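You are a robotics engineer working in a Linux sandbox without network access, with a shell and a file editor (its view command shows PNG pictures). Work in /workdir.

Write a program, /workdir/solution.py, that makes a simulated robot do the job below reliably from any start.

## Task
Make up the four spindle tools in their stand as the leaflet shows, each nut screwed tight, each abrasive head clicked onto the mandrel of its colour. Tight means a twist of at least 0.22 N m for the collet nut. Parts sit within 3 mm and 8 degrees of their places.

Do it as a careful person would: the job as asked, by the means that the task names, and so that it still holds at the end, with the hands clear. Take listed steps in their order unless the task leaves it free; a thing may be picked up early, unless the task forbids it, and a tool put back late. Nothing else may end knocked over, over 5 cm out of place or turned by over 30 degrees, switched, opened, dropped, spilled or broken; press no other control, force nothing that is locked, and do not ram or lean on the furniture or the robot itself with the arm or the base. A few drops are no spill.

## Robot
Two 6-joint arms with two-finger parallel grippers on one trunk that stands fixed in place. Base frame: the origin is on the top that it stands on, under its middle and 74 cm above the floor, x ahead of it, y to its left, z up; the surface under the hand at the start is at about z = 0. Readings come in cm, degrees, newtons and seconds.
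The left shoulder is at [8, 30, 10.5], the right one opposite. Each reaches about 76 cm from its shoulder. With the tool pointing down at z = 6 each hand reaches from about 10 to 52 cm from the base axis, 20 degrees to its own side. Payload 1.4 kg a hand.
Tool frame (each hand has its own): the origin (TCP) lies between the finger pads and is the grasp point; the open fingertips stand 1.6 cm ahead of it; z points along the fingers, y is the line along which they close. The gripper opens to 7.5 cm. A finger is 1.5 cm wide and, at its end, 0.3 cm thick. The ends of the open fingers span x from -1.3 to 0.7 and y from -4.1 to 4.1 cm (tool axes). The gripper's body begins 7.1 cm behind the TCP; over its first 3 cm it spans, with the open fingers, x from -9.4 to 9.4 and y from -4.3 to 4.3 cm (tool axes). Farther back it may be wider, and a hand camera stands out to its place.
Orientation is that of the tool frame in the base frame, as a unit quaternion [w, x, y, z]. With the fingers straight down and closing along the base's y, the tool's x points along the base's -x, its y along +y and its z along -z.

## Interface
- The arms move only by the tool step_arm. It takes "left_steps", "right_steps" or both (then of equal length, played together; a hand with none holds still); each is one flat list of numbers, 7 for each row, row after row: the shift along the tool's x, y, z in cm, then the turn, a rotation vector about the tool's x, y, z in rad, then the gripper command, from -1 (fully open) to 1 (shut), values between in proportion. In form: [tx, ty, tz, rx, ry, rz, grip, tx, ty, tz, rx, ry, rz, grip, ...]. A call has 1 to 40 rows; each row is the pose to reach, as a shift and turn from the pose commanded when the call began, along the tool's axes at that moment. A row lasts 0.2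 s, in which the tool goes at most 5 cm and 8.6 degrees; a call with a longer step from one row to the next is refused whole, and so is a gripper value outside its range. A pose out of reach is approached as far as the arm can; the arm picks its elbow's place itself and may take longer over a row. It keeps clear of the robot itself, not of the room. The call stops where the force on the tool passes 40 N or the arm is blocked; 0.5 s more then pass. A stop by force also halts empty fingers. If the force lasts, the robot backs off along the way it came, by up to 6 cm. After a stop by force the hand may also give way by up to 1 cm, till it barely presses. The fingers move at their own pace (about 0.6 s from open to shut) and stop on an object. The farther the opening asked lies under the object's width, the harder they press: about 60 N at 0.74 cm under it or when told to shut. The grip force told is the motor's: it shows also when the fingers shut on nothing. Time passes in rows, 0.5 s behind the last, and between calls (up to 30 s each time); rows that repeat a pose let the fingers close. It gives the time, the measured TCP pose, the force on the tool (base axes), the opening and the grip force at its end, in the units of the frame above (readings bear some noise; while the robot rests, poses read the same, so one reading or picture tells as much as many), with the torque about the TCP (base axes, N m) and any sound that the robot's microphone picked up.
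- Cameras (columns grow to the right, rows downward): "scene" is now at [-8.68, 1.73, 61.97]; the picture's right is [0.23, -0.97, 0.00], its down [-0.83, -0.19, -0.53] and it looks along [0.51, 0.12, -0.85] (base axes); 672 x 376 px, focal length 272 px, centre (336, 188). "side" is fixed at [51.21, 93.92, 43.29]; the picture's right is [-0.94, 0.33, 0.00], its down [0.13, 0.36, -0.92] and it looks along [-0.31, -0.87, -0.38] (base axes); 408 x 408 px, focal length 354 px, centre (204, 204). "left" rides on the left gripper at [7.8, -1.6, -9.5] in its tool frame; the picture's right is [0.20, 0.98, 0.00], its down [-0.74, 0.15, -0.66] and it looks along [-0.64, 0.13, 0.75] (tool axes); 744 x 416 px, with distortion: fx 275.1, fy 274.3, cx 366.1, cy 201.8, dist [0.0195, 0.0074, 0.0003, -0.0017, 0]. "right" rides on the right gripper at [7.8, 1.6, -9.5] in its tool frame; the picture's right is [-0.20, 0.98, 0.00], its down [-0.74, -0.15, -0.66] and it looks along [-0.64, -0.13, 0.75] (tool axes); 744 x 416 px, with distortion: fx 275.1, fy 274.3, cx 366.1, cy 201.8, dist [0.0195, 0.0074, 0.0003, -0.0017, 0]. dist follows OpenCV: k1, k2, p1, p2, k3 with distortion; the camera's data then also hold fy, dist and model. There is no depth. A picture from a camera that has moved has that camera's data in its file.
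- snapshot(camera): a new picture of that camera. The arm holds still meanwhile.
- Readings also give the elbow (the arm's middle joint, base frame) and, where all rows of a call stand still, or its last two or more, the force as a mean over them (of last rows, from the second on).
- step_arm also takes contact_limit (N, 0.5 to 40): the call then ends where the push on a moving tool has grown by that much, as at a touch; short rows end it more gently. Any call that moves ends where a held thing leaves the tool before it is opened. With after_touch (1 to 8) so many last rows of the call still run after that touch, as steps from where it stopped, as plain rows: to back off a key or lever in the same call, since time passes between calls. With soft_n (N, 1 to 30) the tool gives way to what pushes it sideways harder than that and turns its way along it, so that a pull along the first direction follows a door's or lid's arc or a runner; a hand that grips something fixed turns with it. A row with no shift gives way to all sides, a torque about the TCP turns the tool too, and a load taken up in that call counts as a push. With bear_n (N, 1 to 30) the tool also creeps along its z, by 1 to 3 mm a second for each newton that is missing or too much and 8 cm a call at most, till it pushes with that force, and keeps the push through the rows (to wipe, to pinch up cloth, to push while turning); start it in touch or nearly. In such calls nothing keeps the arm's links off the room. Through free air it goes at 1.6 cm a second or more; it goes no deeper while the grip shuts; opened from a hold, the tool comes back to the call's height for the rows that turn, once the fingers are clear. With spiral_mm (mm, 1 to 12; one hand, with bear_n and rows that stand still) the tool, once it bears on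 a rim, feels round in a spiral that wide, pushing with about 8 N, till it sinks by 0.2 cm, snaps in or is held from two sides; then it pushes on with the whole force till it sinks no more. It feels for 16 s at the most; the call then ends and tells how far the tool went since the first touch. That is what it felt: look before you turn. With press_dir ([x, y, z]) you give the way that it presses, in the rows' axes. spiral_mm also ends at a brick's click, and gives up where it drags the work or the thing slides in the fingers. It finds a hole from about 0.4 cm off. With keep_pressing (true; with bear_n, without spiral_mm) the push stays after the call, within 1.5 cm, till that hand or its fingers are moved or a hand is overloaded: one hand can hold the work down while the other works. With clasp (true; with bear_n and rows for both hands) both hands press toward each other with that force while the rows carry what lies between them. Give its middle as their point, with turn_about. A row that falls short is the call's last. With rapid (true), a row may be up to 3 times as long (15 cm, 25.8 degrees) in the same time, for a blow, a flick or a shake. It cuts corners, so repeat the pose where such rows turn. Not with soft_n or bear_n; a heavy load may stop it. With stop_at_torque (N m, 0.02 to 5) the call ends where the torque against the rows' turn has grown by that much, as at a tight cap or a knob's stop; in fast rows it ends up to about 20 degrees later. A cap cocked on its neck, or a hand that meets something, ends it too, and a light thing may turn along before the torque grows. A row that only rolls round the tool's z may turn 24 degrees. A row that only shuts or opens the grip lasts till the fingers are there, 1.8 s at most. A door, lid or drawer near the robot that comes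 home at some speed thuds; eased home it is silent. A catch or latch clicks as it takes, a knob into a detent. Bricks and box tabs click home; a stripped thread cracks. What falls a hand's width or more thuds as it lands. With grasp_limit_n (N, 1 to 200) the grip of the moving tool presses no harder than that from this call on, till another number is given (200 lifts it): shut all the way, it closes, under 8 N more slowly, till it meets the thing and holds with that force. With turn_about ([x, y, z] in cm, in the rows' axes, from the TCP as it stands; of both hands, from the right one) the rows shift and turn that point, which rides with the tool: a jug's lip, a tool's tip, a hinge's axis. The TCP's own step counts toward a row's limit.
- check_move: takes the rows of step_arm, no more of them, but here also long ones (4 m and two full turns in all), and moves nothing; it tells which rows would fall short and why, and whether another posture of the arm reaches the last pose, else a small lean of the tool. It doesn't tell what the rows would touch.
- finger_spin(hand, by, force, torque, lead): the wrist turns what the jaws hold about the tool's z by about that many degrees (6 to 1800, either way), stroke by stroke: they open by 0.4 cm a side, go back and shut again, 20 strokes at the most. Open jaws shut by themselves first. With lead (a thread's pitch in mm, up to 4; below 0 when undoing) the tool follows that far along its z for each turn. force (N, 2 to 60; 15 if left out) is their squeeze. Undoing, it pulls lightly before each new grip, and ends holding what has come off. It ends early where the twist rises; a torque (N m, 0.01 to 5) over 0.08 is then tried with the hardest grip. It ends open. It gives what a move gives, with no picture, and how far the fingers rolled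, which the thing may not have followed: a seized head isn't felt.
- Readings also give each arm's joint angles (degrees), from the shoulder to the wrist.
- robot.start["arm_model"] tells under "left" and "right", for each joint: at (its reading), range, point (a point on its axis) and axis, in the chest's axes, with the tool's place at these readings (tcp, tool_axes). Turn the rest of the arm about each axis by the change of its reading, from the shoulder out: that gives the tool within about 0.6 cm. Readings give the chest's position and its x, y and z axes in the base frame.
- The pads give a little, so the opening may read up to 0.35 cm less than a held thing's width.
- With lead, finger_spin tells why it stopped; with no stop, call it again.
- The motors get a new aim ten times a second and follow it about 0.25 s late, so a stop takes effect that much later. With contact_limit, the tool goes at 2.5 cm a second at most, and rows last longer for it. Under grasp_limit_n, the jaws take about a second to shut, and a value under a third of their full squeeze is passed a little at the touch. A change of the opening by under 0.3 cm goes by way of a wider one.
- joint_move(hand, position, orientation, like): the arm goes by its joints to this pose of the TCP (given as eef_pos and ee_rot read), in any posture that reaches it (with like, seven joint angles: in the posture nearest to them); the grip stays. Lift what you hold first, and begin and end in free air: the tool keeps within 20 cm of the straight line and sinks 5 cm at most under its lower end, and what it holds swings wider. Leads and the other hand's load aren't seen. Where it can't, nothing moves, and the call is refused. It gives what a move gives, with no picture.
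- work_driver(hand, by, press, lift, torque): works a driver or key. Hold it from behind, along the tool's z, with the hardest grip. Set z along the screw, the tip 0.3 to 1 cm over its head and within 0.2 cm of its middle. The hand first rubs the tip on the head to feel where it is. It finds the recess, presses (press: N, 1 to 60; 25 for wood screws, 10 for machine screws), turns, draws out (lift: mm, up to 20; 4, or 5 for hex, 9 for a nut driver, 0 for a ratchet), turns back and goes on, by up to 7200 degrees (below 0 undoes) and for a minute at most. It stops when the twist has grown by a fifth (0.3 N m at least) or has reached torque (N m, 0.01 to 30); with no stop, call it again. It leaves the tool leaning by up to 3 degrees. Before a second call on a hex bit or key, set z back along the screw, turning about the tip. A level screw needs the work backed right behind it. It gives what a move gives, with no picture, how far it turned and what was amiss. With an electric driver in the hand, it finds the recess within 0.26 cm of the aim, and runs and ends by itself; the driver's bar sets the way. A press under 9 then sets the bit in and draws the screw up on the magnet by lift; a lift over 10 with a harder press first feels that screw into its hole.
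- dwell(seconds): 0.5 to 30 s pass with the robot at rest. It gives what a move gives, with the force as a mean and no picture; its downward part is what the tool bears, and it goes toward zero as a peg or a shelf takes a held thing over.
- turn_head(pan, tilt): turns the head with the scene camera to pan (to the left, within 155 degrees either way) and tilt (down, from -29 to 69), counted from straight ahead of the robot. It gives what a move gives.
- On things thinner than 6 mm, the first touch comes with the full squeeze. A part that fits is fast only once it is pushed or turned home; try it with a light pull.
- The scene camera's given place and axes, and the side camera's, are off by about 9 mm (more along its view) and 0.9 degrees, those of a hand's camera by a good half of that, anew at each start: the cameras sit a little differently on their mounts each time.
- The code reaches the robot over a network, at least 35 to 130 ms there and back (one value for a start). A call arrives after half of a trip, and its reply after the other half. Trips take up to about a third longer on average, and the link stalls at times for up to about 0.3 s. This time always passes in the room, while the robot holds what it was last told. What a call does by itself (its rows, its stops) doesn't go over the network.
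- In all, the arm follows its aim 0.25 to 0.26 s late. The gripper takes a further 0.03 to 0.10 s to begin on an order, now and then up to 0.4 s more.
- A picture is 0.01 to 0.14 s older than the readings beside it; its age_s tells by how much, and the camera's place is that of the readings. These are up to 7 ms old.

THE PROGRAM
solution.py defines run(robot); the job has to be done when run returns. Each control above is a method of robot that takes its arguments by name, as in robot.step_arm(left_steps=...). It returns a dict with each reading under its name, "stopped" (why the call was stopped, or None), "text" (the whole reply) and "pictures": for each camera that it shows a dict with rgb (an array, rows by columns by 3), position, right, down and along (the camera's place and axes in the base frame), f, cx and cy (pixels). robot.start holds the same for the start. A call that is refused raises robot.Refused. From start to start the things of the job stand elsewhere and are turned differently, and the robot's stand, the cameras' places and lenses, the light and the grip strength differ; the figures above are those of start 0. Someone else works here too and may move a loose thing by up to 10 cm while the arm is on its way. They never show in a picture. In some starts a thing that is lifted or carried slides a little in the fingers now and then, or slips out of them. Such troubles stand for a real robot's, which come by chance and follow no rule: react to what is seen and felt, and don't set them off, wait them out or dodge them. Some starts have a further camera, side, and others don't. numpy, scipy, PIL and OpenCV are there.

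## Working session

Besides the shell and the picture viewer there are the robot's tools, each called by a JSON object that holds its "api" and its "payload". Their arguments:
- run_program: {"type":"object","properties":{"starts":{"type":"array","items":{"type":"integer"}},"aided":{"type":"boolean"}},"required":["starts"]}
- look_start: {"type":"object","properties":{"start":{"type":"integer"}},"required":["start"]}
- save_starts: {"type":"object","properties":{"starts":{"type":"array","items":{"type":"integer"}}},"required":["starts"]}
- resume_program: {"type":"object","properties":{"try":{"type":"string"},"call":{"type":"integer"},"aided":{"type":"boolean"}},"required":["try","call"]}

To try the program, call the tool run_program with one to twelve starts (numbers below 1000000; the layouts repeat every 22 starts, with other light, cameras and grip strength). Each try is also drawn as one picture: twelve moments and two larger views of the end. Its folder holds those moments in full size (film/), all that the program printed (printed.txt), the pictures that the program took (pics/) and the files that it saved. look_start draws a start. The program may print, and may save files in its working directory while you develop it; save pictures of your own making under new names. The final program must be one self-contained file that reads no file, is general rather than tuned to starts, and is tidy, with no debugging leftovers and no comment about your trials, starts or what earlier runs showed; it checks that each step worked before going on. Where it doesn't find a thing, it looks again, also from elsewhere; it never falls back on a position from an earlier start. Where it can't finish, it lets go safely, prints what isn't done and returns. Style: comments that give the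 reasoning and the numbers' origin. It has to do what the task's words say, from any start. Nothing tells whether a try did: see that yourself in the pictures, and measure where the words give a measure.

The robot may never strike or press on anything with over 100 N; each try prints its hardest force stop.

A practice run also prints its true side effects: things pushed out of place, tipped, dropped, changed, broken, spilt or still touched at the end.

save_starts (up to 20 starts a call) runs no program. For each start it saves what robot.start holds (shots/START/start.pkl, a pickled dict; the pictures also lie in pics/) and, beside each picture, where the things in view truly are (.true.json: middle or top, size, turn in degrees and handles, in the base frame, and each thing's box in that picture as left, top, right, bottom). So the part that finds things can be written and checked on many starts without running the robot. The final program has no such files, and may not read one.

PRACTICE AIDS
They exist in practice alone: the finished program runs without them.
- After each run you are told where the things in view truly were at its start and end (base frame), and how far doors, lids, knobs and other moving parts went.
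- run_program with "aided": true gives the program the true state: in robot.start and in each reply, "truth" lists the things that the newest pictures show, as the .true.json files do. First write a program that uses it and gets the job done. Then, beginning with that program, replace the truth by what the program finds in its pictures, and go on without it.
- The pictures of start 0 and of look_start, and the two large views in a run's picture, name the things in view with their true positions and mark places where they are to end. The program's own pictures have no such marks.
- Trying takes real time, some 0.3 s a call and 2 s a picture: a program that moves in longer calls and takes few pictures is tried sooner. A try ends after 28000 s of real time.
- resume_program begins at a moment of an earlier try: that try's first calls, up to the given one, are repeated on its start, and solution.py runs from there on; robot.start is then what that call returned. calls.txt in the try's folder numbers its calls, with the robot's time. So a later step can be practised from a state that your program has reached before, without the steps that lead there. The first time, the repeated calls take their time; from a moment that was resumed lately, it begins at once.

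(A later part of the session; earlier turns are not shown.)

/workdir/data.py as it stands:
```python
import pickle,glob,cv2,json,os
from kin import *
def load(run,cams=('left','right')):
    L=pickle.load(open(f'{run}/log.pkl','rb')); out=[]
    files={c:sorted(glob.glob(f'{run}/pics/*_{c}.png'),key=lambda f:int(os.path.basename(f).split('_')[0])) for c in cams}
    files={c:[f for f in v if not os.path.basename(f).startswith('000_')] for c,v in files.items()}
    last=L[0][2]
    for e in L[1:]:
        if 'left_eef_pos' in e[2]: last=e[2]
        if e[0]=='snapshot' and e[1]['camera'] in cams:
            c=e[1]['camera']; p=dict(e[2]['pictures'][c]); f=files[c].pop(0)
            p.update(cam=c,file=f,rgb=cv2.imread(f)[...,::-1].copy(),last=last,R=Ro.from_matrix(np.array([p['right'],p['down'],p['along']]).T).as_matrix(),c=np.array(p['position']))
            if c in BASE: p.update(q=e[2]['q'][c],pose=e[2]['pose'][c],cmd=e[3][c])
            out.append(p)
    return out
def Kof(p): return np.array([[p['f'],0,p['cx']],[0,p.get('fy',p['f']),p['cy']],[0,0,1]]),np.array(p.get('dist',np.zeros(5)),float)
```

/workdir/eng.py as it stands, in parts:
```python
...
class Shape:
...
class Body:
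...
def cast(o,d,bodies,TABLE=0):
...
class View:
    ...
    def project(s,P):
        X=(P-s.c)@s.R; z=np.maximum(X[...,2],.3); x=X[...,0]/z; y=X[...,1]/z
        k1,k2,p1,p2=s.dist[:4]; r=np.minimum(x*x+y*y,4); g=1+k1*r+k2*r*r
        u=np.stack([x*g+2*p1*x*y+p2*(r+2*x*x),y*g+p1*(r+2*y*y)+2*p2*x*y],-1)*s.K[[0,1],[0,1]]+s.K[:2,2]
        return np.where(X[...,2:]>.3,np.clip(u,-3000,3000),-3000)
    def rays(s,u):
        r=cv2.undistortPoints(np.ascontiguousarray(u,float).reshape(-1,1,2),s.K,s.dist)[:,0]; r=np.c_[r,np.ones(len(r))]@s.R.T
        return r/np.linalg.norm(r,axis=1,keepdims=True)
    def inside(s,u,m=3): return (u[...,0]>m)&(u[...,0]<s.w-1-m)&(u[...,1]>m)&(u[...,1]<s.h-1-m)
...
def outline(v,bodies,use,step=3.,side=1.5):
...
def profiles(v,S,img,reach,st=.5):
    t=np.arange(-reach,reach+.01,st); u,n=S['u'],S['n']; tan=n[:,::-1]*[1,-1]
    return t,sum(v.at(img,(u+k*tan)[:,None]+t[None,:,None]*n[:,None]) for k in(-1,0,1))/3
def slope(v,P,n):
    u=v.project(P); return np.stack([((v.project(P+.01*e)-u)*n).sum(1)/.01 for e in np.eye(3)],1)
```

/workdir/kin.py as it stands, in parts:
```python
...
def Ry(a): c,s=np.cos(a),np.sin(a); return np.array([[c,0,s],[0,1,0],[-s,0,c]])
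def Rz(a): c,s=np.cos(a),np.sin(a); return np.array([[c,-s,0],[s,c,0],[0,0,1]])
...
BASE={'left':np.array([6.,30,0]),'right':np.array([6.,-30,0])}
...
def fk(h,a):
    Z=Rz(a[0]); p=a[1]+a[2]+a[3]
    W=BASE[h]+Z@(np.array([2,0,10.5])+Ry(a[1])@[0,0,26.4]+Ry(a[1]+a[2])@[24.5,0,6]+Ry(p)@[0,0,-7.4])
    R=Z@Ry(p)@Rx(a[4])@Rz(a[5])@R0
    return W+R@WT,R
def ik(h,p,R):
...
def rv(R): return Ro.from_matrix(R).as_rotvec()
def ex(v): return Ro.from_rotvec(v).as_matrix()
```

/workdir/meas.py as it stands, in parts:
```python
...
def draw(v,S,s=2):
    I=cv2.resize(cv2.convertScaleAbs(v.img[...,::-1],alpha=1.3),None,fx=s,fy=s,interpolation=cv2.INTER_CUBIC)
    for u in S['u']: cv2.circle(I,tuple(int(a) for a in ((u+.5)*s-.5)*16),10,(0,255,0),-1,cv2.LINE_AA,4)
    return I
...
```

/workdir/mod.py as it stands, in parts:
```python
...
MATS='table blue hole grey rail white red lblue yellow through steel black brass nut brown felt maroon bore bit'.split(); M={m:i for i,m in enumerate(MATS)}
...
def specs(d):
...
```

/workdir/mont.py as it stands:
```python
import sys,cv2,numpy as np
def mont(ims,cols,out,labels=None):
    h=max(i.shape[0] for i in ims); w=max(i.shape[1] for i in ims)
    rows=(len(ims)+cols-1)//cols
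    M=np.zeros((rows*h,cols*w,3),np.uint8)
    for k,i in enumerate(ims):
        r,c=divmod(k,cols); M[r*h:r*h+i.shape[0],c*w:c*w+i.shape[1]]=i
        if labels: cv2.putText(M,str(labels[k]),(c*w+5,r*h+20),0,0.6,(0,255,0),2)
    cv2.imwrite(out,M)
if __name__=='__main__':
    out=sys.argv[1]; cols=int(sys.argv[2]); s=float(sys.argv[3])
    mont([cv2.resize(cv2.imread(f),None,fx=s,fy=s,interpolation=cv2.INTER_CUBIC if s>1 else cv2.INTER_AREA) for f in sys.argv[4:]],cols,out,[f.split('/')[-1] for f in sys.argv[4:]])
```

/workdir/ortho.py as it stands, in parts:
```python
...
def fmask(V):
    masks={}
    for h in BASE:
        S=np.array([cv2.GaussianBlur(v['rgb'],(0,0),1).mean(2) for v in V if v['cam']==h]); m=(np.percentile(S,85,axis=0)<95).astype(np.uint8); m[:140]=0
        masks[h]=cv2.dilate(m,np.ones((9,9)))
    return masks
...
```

View /workdir/tmp/f.png

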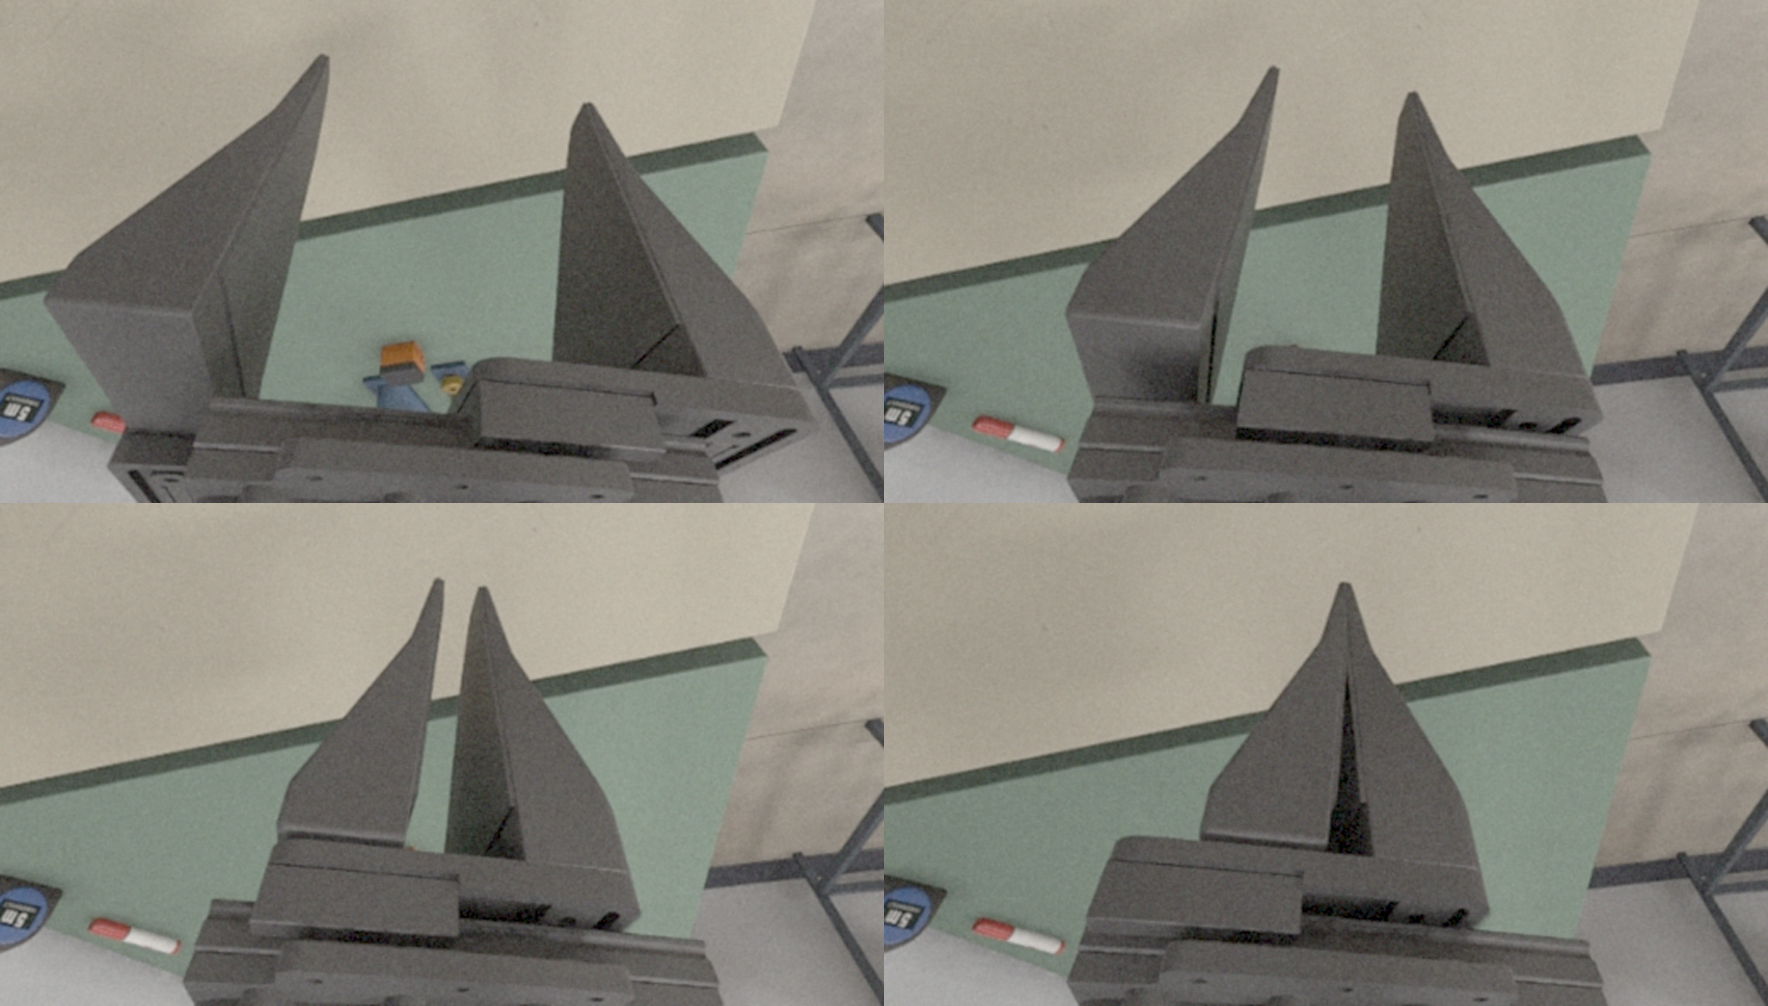

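```bash
cd /workdir && cat > tmp/tri.py <<'E'
import sys; sys.path.insert(0,'.')
from data import *
from eng import *
V=load('runs/007_start6')
def tv(p):
    v=View(p); P,R=p['pose']; v.c=(v.c-P)@R; v.R=R.T@v.R; return v
g=lambda n:[p for p in V if n in p['file']][0]
a,b=tv(g('006_left')),tv(g('018_left')); print([ (p['file'][-12:],p['last'][p['cam']+'_gripper_width']) for p in V[:12]])
for n,u,w in [('tip',(291.2,152.9),(371.2,167.6)),('kink',(262.4,184.7),(357,204)),('c1',(145.9,270),(293.5,288.8)),('c2',(127,295.3),(287.6,313.5)),('in',(213.5,302.9),(361.8,318.2))]:
    d1,d2=a.rays(np.array([u]))[0],b.rays(np.array([w]))[0]; o1=a.c+[0,3.75,0]; o2=b.c
    t=np.linalg.lstsq(np.c_[d1,-d2],o2-o1,rcond=None)[0]; print(n,o1+t[0]*d1,o2+t[1]*d2)
for u in [(446,180),(440,187),(436,200),(430,260),(425,331),(517,341),(480,265)]:
    d=a.rays(np.array([u]))[0]; print(u,a.c+d*(3.75-a.c[1])/d[1])
a=tv(g('023_right'))
for u in [(285,175),(437,149)]:
    d=a.rays(np.array([u]))[0]; print(u,a.c+d*(np.sign(u[0]-360)*3.85-a.c[1])/d[1])
E
python tmp/tri.py; python -c "
import cv2,numpy as np
a=[cv2.imread(f'runs/007_start6/pics/{n:03d}_scene.png') for n in (41,44,47,50,53,56)]
from mont import mont
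mont([cv2.resize((255*(x[20:240,230:480]/255.)**.6).astype(np.uint8),None,fx=2.2,fy=2.2,interpolation=cv2.INTER_CUBIC) for x in a],3,'tmp/f.png')"
```

```text
[('006_left.png', 7.5), ('008_left.png', 5.61), ('011_left.png', 3.8), ('013_left.png', 1.89), ('015_left.png', 1.01), ('018_left.png', 0.0), ('23_right.png', 7.5), ('25_right.png', 5.61), ('27_right.png', 3.8), ('30_right.png', 1.89), ('32_right.png', 1.01), ('34_right.png', 0.0)]
tip [0.735 0.131 1.443] [0.739 0.131 1.445]
kink [ 0.685 -0.458 -1.042] [ 0.578 -0.465 -1.135]
c1 [ 0.73  -2.198 -5.214] [ 0.7   -2.2   -5.267]
c2 [ 0.72  -2.207 -5.922] [ 0.691 -2.209 -5.981]
in [ 0.798 -0.253 -5.972] [ 0.797 -0.253 -5.974]
(446, 180) [0.941 3.75  1.125]
(440, 187) [0.309 3.75  1.372]
(436, 200) [-0.362  3.75   1.133]
(430, 260) [-2.366  3.75  -1.15 ]
(425, 331) [-4.34   3.75  -3.757]
(517, 341) [ 1.369  3.75  -6.467]
(480, 265) [ 1.072  3.75  -3.89 ]
(285, 175) [ 0.797 -3.85   1.723]
(437, 149) [-0.229  3.85   3.305]
```

View /workdir/tmp/f.png

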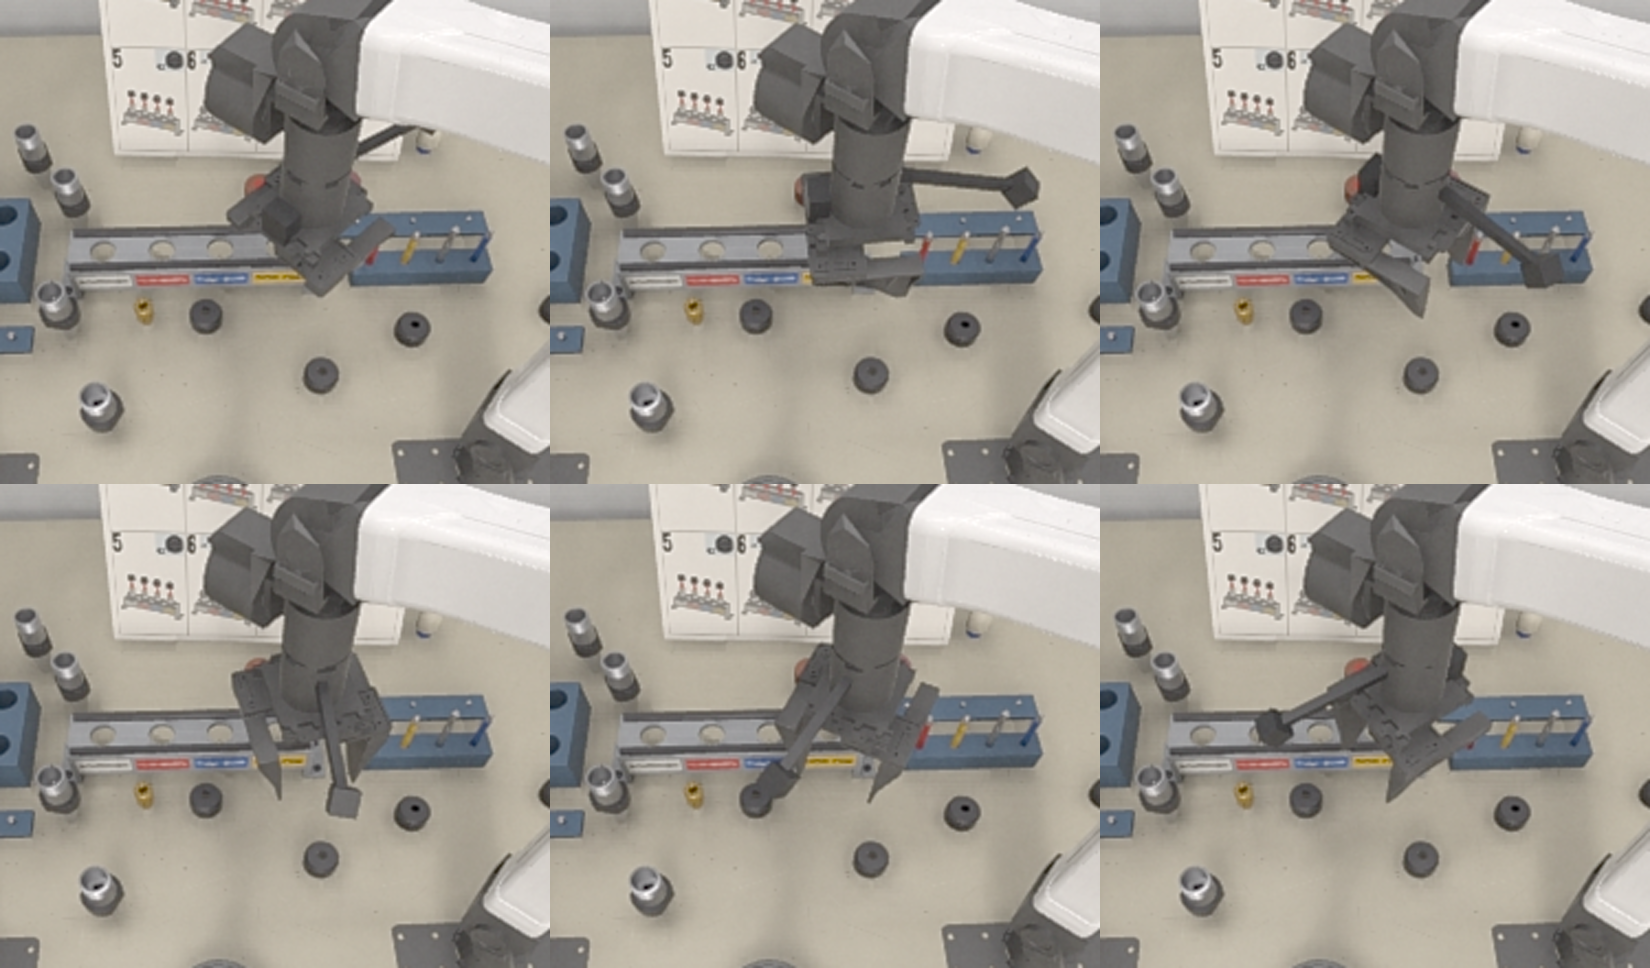

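```bash
cd /workdir && cat > fing.py <<'E'
from data import *
from eng import *
import sys
F=dict(xf=.72,xf1=.72,xf2=.72,xt=.15,zt=1.55,t0=.25,zk=-1.05,t1=.48,z2=-5.2,t2=2.2,i1=.02,i2=.2,xa=-.5,za=1.1,xb=-2.3,xc=-5.4,j1=.02,j2=.1)
def fspec(d):
    from types import SimpleNamespace as N
    d=N(**d); out=[]
    for s in(-1,1):
        k=[(d.xf1,d.i1,d.zk),(d.xf1,d.t1,d.zk),(d.xb,d.j1,d.zk),(d.xb,d.j1+.3,d.zk)]
        a=[(d.xf,0,d.zt),(d.xf,d.t0,d.zt),(d.xt,0,d.zt),(d.xt,d.t0,d.zt),(d.xa,0,d.za),(d.xa,d.t0,d.za)]+k
        b=k+[(d.xf2,d.i2,d.z2),(d.xf2,d.t2,d.z2),(d.xc,d.j2,d.z2),(d.xc,d.t2,d.z2),(d.xf2,d.i2,-6),(d.xf2,d.t2,-6),(d.xc-.5,d.j2,-6),(d.xc-.5,d.t2,-6)]
        out.append([(np.array(p)*[1,s,1],1) for p in(a,b)])
    return out
MOUNT={'left':(np.array([7.74,-1.64,-9.49]),ex(np.array([-34.33,-27.96,74.68])*D)),'right':(np.array([7.77,1.63,-9.44]),ex(np.array([-29.5,-36.23,96.85])*D))}
O=np.array([0,0,-100.])
if __name__=='__main__':
    P=[(p,p['cam'],p['last'][p['cam']+'_gripper_width'],int(p['cam']=='right')+12) for p in load('runs/007_start6')[:12]]
    for s in range(22):
        st=pickle.load(open(f'shots/{s}/start.pkl','rb'))
        P+=[(st['pictures'][h],h,st[h+'_gripper_width'],2*s+i) for i,h in enumerate(BASE)]
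    T=np.array([np.r_[(np.array(p['position'])-st[h+'_eef_pos'])@R,rv(R.T@View(p).R)/D] for s in range(22) for st in[pickle.load(open(f'shots/{s}/start.pkl','rb'))] for h in BASE for p,R in[(st['pictures'][h],Ro.from_quat(st[h+'_ee_rot'],scalar_first=True).as_matrix())]]).reshape(22,2,6)
    print(T.mean(0),T.std(0)); print(np.std([[p['f'],p['fy'],p['cx'],p['cy'],*p['dist']] for p,*_ in P[12:]],0))
    W=[View(p[0]) for p in P]; X=np.zeros((44,6)); keys=list(F); nd=len(keys); N=44*6+nd; F0=dict(F)
    import eng
    for reach in (22,22,14,10,6,4,4,3,2,2,2,2):
        sp=fspec(F); SH=[Shape(s) for s in sp]; pts=lambda sp:[np.vstack([a[0] for a in s]) for s in sp]
        dP=np.stack([(np.array(pts(fspec({**F,k:F[k]+1e-3})))-np.array(pts(sp)))/1e-3 for k in keys],-1)
        H=np.zeros((N,N)); g=np.zeros(N); rs=[]
        for v,(p,h,w,k) in zip(W,P):
            v.c=MOUNT[h][0]+X[k,:3]+O; v.R=ex(X[k,3:])@MOUNT[h][1]; v.mask=np.zeros((v.h,v.w),np.uint8); v.mask[310:]=1
            B=[Body(s,O+[0,j*w/2,0]) for s,j in zip(SH,(-1,1))]; S=outline(v,B,[0,1],2.5); m=S['mat'][:,0]!=S['mat'][:,1]; S={a:b[m] for a,b in S.items()}
            S['n']*=np.where(S['mat'][:,0]==1,1,-1)[:,None]; v.S=S
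            t,pr=profiles(v,S,np.sqrt(v.img+8)*12,reach+1); pr=pr.mean(2); G=pr[:,2:]-pr[:,:-2]; t=t[1:-1]
            pk=(G[:,1:-1]>=G[:,2:])&(G[:,1:-1]>G[:,:-2])&(pr[:,:-4]<130); sc=np.where(pk,np.minimum(G[:,1:-1],15)*np.exp(-.5*(t[1:-1]/(reach*.8))**2),0); i=sc.argmax(1)+1; a=np.arange(len(i))
            r=t[i]+.25*(G[a,i+1]-G[a,i-1])/(2*G[a,i]-G[a,i+1]-G[a,i-1]+1e-6); good=(sc.max(1)>0)&(G[a,i]>5); r=np.where(good,r,0)
            w=good*np.minimum(G[a,i]/15,1)**2/(1+(r/(reach*.25))**2)
            Jp=slope(v,S['P'],S['n']); J=np.zeros((len(r),N)); J[:,k*6:k*6+3]=-Jp; J[:,k*6+3:k*6+6]=-np.cross(S['P']-v.c,Jp)
            for bi,b in enumerate(B):
                m=np.flatnonzero(S['who']==bi); e=b.shape.ends[S['e'][m]]; f=S['f'][m,None,None]
                J[m,-nd:]=np.einsum('ni,nij->nj',Jp[m],dP[bi][e[:,0]]*(1-f)+dP[bi][e[:,1]]*f)
            H+=J.T@(J*w[:,None]); g+=J.T@(w*r); rs.append(r[good])
        pw=np.r_[np.tile([1/.3**2]*3+[1/(.5*D)**2]*3,44),np.full(nd,1/.3**2 if reach<14 else 1e5)]*(1+reach**2/8)
        x=np.linalg.solve(H+np.diag(pw),g-pw*np.r_[X.ravel(),[F[k]-F0[k] for k in keys]]); X+=x[:-nd].reshape(-1,6)
        for j,k in enumerate(keys): F[k]+=x[-nd+j]
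        print(reach,np.median(abs(np.concatenate(rs))).round(3),end='; ')
    print('\n',{k:round(float(x),2) for k,x in F.items()}); Y=X/[1,1,1,D,D,D]; print(Y[0::2].mean(0),Y[1::2].mean(0),Y.std(0),Y[12:14]); print(np.array([np.median(abs(r)) for r in rs]).round(2))
    print(np.sqrt(np.diag(np.linalg.inv(H+np.diag(pw)))[:6])/[1,1,1,D,D,D])
    pickle.dump((F,X),open('tmp/fing.pkl','wb'))
    from meas import draw
    from mont import mont
    mont([draw(W[i],W[i].S)[240:700,200:1250] for i in(0,4,13,18)],2,'tmp/f.png')
E
export OMP_NUM_THREADS=1; time python fing.py
```

```text
[[  7.766  -1.639  -9.491 -34.325 -27.932  74.762]
 [  7.795   1.638  -9.472 -29.438 -36.238  96.776]] [[0.082 0.068 0.044 0.074 0.059 0.059]
 [0.059 0.055 0.051 0.07  0.072 0.067]]
[0. 0. 0. 0. 0. 0. 0. 0. 0.]
22 5.535; 22 1.516; 14 1.093; 10 0.827; 6 0.441; 4 0.313; 4 0.258; 3 0.228; 2 0.204; 2 0.184; 2 0.178; 2 0.176; 
 {'xf': 0.56, 'xf1': 0.53, 'xf2': 0.56, 'xt': -0.44, 'zt': 1.66, 't0': 0.31, 'zk': -0.64, 't1': 0.65, 'z2': -5.26, 't2': 2.53, 'i1': 0.01, 'i2': 0.42, 'xa': -0.82, 'za': 1.39, 'xb': -2.51, 'xc': -7.02, 'j1': 0.03, 'j2': 0.44}
[ 0.173  0.052  0.193 -0.24   0.021 -0.053] [-0.025  0.018  0.004  0.126 -0.138 -0.073] [0.449 0.306 0.519 0.354 0.269 0.247] [[ 0.259 -0.115 -0.125  0.235 -0.46  -0.21 ]
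 [ 0.283  0.07  -0.616 -0.718 -0.513 -0.522]]
[0.21 0.2  0.26 0.26 0.28 1.67 0.2  0.19 0.21 0.22 0.27 1.55 0.15 0.16 0.18 0.19 0.2  0.16 0.12 0.14 0.16 0.17 0.14 0.12 0.19 0.19 0.16 0.15 0.17 0.16 0.17 0.17 0.14
 0.17 0.14 0.19 0.19 0.16 0.19 0.21 0.16 0.17 0.18 0.24 0.12 0.17 0.16 0.12 0.16 0.19 0.15 0.18 0.17 0.16 0.15 0.18]
[0.04  0.056 0.027 0.125 0.167 0.219]
real	0m7.633s
user	0m5.643s
sys	0m1.808s
```

View /workdir/tmp/f.png

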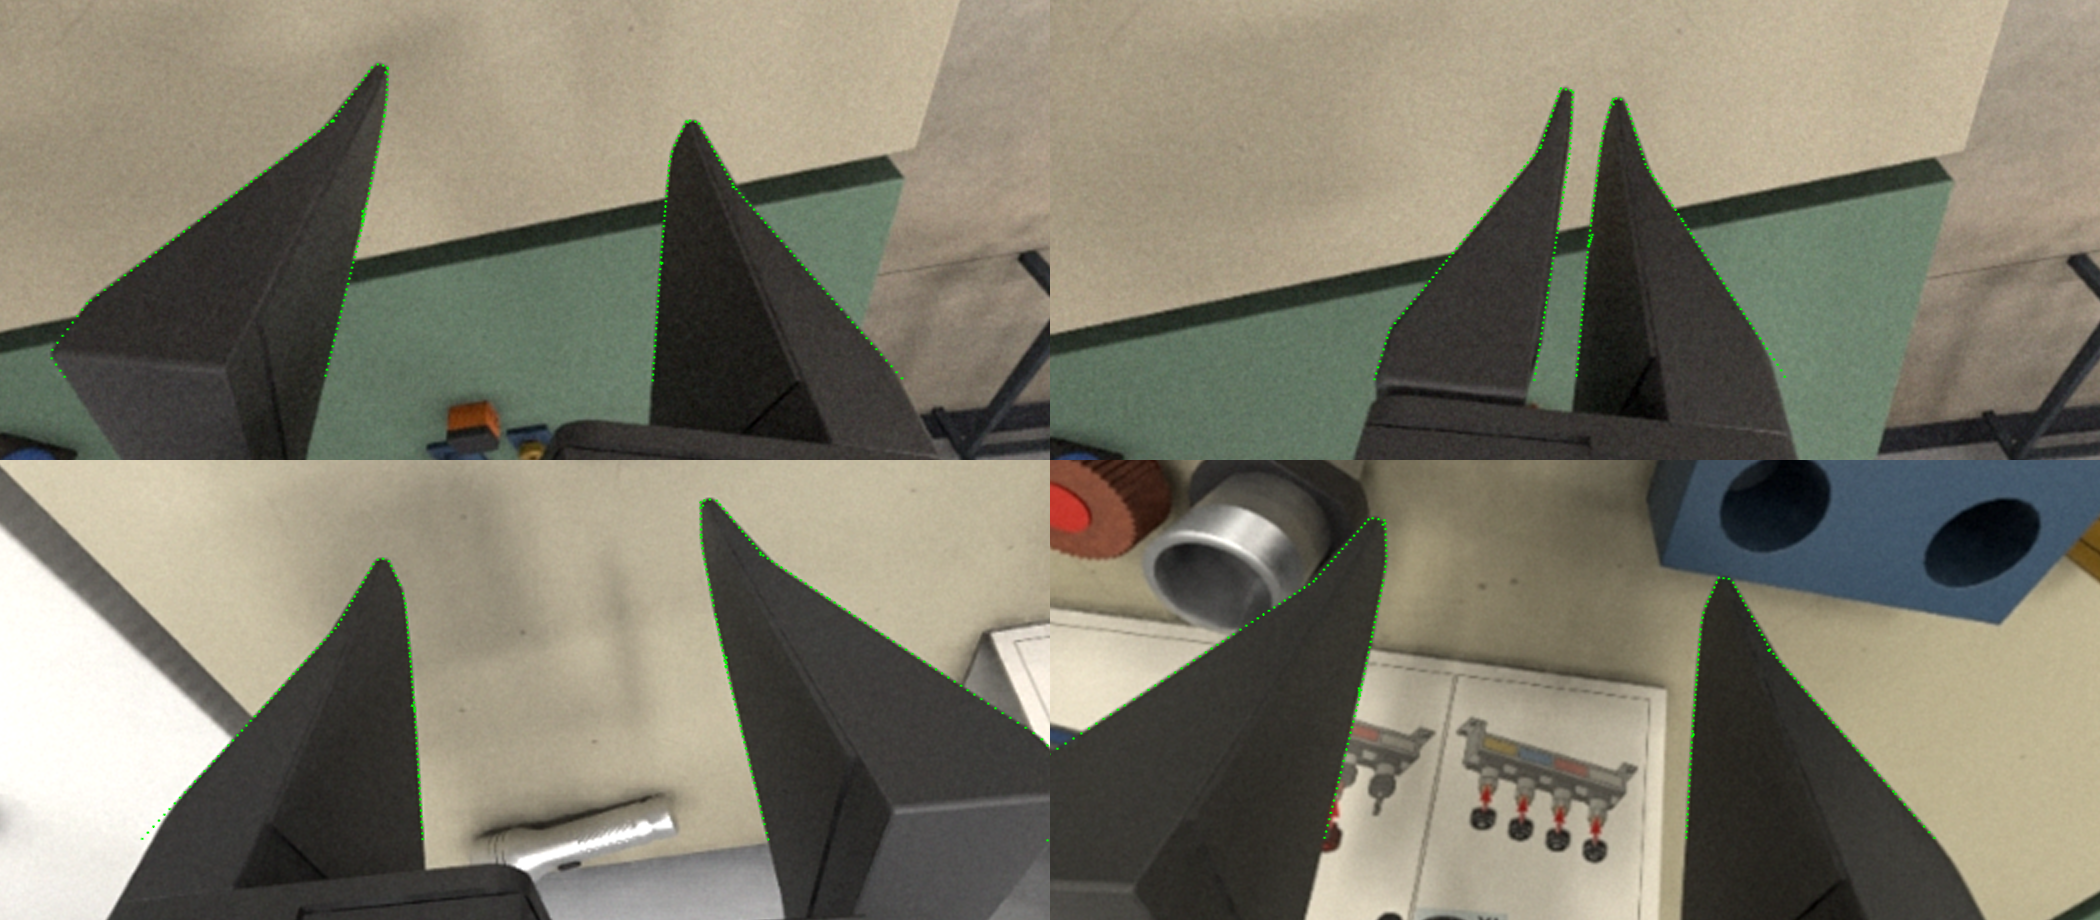

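```bash
cd /workdir
cat > tmp/k2.py <<'E'
import sys; sys.path.insert(0,'.')
from data import *
from scipy.optimize import least_squares
from fing import MOUNT
V=load('runs/005_start6');C,R,B,dim=pickle.load(open('tmp/meas.pkl','rb'))
print(V[3]['last']['left_ee_rot'],V[3]['last']['left_eef_pos'],V[3]['last']['left_joint angles'],V[3]['position'],V[3]['along'])
for h in BASE:
    I=[i for i,v in enumerate(V) if v['cam']==h]; mp,mR=MOUNT[h]
    Q=np.array([V[i]['q'] for i in I]); Q2=np.array([ik(h,V[i]['c']-V[i]['R']@mR.T@mp,V[i]['R']@mR.T) for i in I]); Q3=np.array([ik(h,*V[i]['pose']) for i in I])
    def grav(a):
        def pts(a):
            Z=Rz(a[0]);e=Ry(a[1])@[0,0,26.4];w=e+Ry(a[1]+a[2])@[24.5,0,6];p,R=fk(h,a)
            return np.array([e[2],w[2],(p+R@[-3.5,0,-11])[2]])
        return np.array([(pts(a+1e-5*e)-pts(a))/1e-5 for e in np.eye(6)])
    for name,QQ in(('q',Q),('qcam',Q2),('qpose',Q3),('mean',(Q+Q2+Q3)/3)):
        G=np.array([grav(a) for a in QQ])@[1.,1.2,1.]
        def res(x):
            o=[]
            for n,i in enumerate(I):
                p,Rr=fk(h,QQ[n]+x[:6]*D+x[12:18]*G[n]/100*D)
                Z=ex(x[18:21]*D); p=BASE[h]+Z@(p-BASE[h])+x[21:24]; Rr=Z@Rr
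                o.append(np.r_[(p+Rr@(mp+x[6:9])-C[i])*10,rv(Rr@mR@ex(x[9:12]*D)@R[i].T)/D*4])
            return np.r_[np.concatenate(o),x*.1,x[6:12]*.5]
        s=least_squares(res,np.zeros(24),loss='soft_l1'); r=s.fun[:len(I)*6].reshape(-1,6)/[1,1,1,4,4,4]
        print(h,name,'mad',1.48*np.median(abs(r),0).round(3))
    print(s.x.reshape(-1,6).round(2)); print(np.linalg.norm(r[:,:3],axis=1).round(1)); print(G.min(0),G.max(0))
E
export OMP_NUM_THREADS=1; python tmp/k2.py
```

```text
[0.206, 0.5, 0.815, -0.207] [25.44, 1.38, 15.02] [50.0, -2.8, 0.0, 105.1, 46.7, 75.5, -9.0] [19.48 11.48 18.89] [ 0.484 -0.824 -0.294]
left q mad [0.336 0.297 0.255 0.092 0.074 0.077]
left qcam mad [0.386 0.277 0.457 0.074 0.046 0.086]
left qpose mad [0.472 0.253 0.448 0.114 0.065 0.098]
left mean mad [0.42  0.221 0.403 0.101 0.061 0.09 ]
[[-0.39 -0.29  0.07 -0.5   3.18 -0.23]
 [ 0.28 -0.07 -0.29 -0.24 -0.29 -0.23]
 [ 0.   -0.12 -0.41 -2.67 -8.97  0.19]
 [-0.05 -0.26 -0.39 -0.06 -0.34  0.03]]
[0.1 0.6 0.9 0.4 0.5 0.4 0.5 0.8 0.7 1.  1.  0.6 0.9 0.1 0.7 0.5 0.7 0.2 0.3 0.4 0.6 0.2 0.7 0.3 0.3 0.4]
[  0.    -79.691 -61.355  -5.881  -4.336  -0.429] [  0.    -20.481 -54.922  -0.586   3.71    0.535]
right q mad [0.568 0.514 0.44  0.074 0.089 0.121]
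right qcam mad [0.438 0.419 0.323 0.067 0.084 0.101]
right qpose mad [0.333 0.423 0.502 0.068 0.074 0.092]
right mean mad [0.431 0.465 0.363 0.059 0.07  0.108]
[[ 0.43 -0.08  0.05  1.06 -2.41  0.97]
 [ 0.31  0.17 -0.74 -0.26  0.65  0.46]
 [ 0.   -0.55 -0.7  -5.35 -8.81  2.35]
 [ 0.13 -0.65  0.43  0.69  0.14 -0.01]]
[ 0.6  0.5  0.7  1.   0.9  0.7  0.3  0.7  0.3  0.5  0.5  0.5  0.6  0.2  1.   0.2  1.   0.6  0.4  0.5  0.9 12.3  0.9  0.2  0.9  0.5]
[  0.    -99.956 -62.14   -7.066  -3.143  -0.461] [  0.    -28.456 -54.236   1.25    4.272   0.502]
```

```bash
cd /workdir && cat > tmp/col.py <<'E'
import sys; sys.path.insert(0,'.')
from ortho import *
from mod import *
V=load('runs/005_start6');masks=fmask(V);C,R,B,dim=pickle.load(open('tmp/meas.pkl','rb'))
SH={k:Shape(s) for k,s in specs(dim).items()}; bodies=[Body(SH[b[0]],b[1:4],Rz(b[4])) for b in B]
out={m:[] for m in MATS}; T=[]
for k in range(0,len(V),2):
    v=View(V[k]); v.c,v.R=C[k],R[k]; u=np.stack(np.meshgrid(np.arange(0,v.w,2),np.arange(0,v.h,2)),-1); sh=u.shape[:2]
    d=v.rays(u); dep,mat,who,nor=cast(v.c,d,bodies); P=v.c+d*dep[:,None]; mat=mat.reshape(sh).astype(np.uint8)
    good=(cv2.erode(mat,np.ones((3,3)))==cv2.dilate(mat,np.ones((3,3))))&(masks[V[k]['cam']][::2,::2]==0)&((P[:,0]>12)&(P[:,0]<57)&(abs(P[:,1])<50)).reshape(sh)
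    im=cv2.GaussianBlur(v.img,(0,0),.7)[::2,::2]; t=np.median(im[good&(mat==0)],0); T.append(t)
    for i,m in enumerate(MATS): out[m].append(im[good&(mat==i)]/t)
print(np.round(T[::3]))
for m in MATS:
    a=np.vstack(out[m])
    if len(a)<10: continue
    L=a.mean(1); ch=(a+.02)/(L[:,None]+.02); med=np.median(ch,0)
    print(f'{m:8s}',len(a),np.percentile(L,[2,10,50,90,98]).round(2),med.round(2),np.percentile(np.linalg.norm(ch-med,axis=1),[50,80,95]).round(2))
for s in range(0,22,2):
    st=pickle.load(open(f'shots/{s}/start.pkl','rb')); o=[]
    for c,p in st['pictures'].items():
        v=View(p); g=np.stack(np.meshgrid(np.arange(12,50,1.),np.arange(-50,50,1.),[0]),-1).reshape(-1,3); u=v.project(g); u=u[v.inside(u)&((u[:,1]<150)|(c not in BASE))].astype(int); o.append(np.median(v.img[u[:,1],u[:,0]],0).astype(int).tolist())
    print(s,o)
E
export OMP_NUM_THREADS=1; python tmp/col.py
```

```text
[[119. 110.  94.]
 [112. 104.  89.]
 [114. 105.  90.]
 [113. 105.  89.]
 [124. 115.  98.]
 [140. 132. 114.]
 [108. 101.  87.]
 [139. 130. 113.]
 [129. 121. 105.]]
table    444537 [0.63 0.8  1.   1.16 1.31] [1. 1. 1.] [0.01 0.02 0.03]
blue     45355 [0.24 0.33 0.51 0.59 0.63] [0.71 0.94 1.35] [0.04 0.07 0.13]
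hole     2753 [0.01 0.04 0.1  0.22 0.3 ] [0.65 0.93 1.43] [0.11 0.29 0.65]
grey     34864 [0.4  0.58 0.86 0.99 1.05] [0.9  0.96 1.14] [0.01 0.02 0.05]
rail     22190 [0.22 0.29 0.36 0.46 0.53] [0.92 0.95 1.13] [0.02 0.03 0.05]
white    349 [0.63 0.79 1.03 1.28 1.31] [0.95 0.98 1.07] [0.01 0.02 0.02]
red      1813 [0.22 0.32 0.53 0.9  1.05] [1.79 0.61 0.61] [0.16 0.53 0.72]
lblue    1612 [0.27 0.34 0.62 0.96 1.13] [0.64 0.87 1.49] [0.24 0.31 0.37]
yellow   2049 [0.3  0.4  0.63 0.85 0.89] [1.51 1.22 0.28] [0.08 0.14 0.24]
through  10354 [0.27 0.4  0.57 0.87 1.  ] [1. 1. 1.] [0.02 0.05 0.14]
steel    11715 [0.37 0.47 0.6  1.03 1.45] [0.95 0.97 1.08] [0.06 0.08 0.1 ]
black    5247 [0.17 0.2  0.25 0.34 0.44] [0.97 0.96 1.07] [0.05 0.08 0.1 ]
brass    2165 [0.34 0.4  0.5  0.73 1.1 ] [1.38 1.1  0.52] [0.06 0.12 0.19]
nut      13760 [0.13 0.17 0.33 0.5  0.56] [0.93 0.95 1.12] [0.03 0.11 0.18]
brown    3984 [0.11 0.15 0.39 0.58 0.61] [1.39 0.85 0.76] [0.06 0.11 0.19]
felt     1059 [0.64 0.8  1.08 1.31 1.4 ] [1. 1. 1.] [0.01 0.02 0.03]
maroon   2704 [0.35 0.48 0.59 0.64 0.66] [1.21 0.81 0.98] [0.01 0.02 0.05]
bore     2789 [0.08 0.23 0.37 0.66 1.24] [0.91 0.96 1.13] [0.02 0.04 0.83]
bit      613 [0.36 0.43 0.59 0.79 1.22] [0.94 0.97 1.09] [0.04 0.07 0.2 ]
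0 [[142, 133, 119], [143, 135, 117], [66, 77, 90], [82, 75, 82]]
2 [[125, 118, 100], [100, 94, 89], [149, 152, 131], [104, 102, 91]]
4 [[152, 147, 136], [169, 163, 146], [138, 131, 121], [149, 147, 136]]
6 [[131, 123, 107], [108, 100, 87], [90, 80, 77], [86, 77, 74]]
8 [[144, 127, 103], [160, 143, 117], [85, 84, 81], [127, 118, 99]]
10 [[164, 156, 141], [146, 144, 130], [82, 86, 108], [130, 123, 118]]
12 [[139, 125, 97], [164, 153, 123], [109, 106, 88], [162, 154, 125]]
14 [[130, 124, 111], [129, 127, 115], [108, 111, 104], [114, 113, 102]]
16 [[149, 144, 126], [158, 155, 139], [148, 143, 126], [104, 100, 101]]
18 [[136, 132, 118], [141, 138, 121], [105, 108, 98], [120, 116, 104]]
20 [[151, 147, 131], [172, 162, 143], [159, 145, 126], [144, 136, 119]]
```

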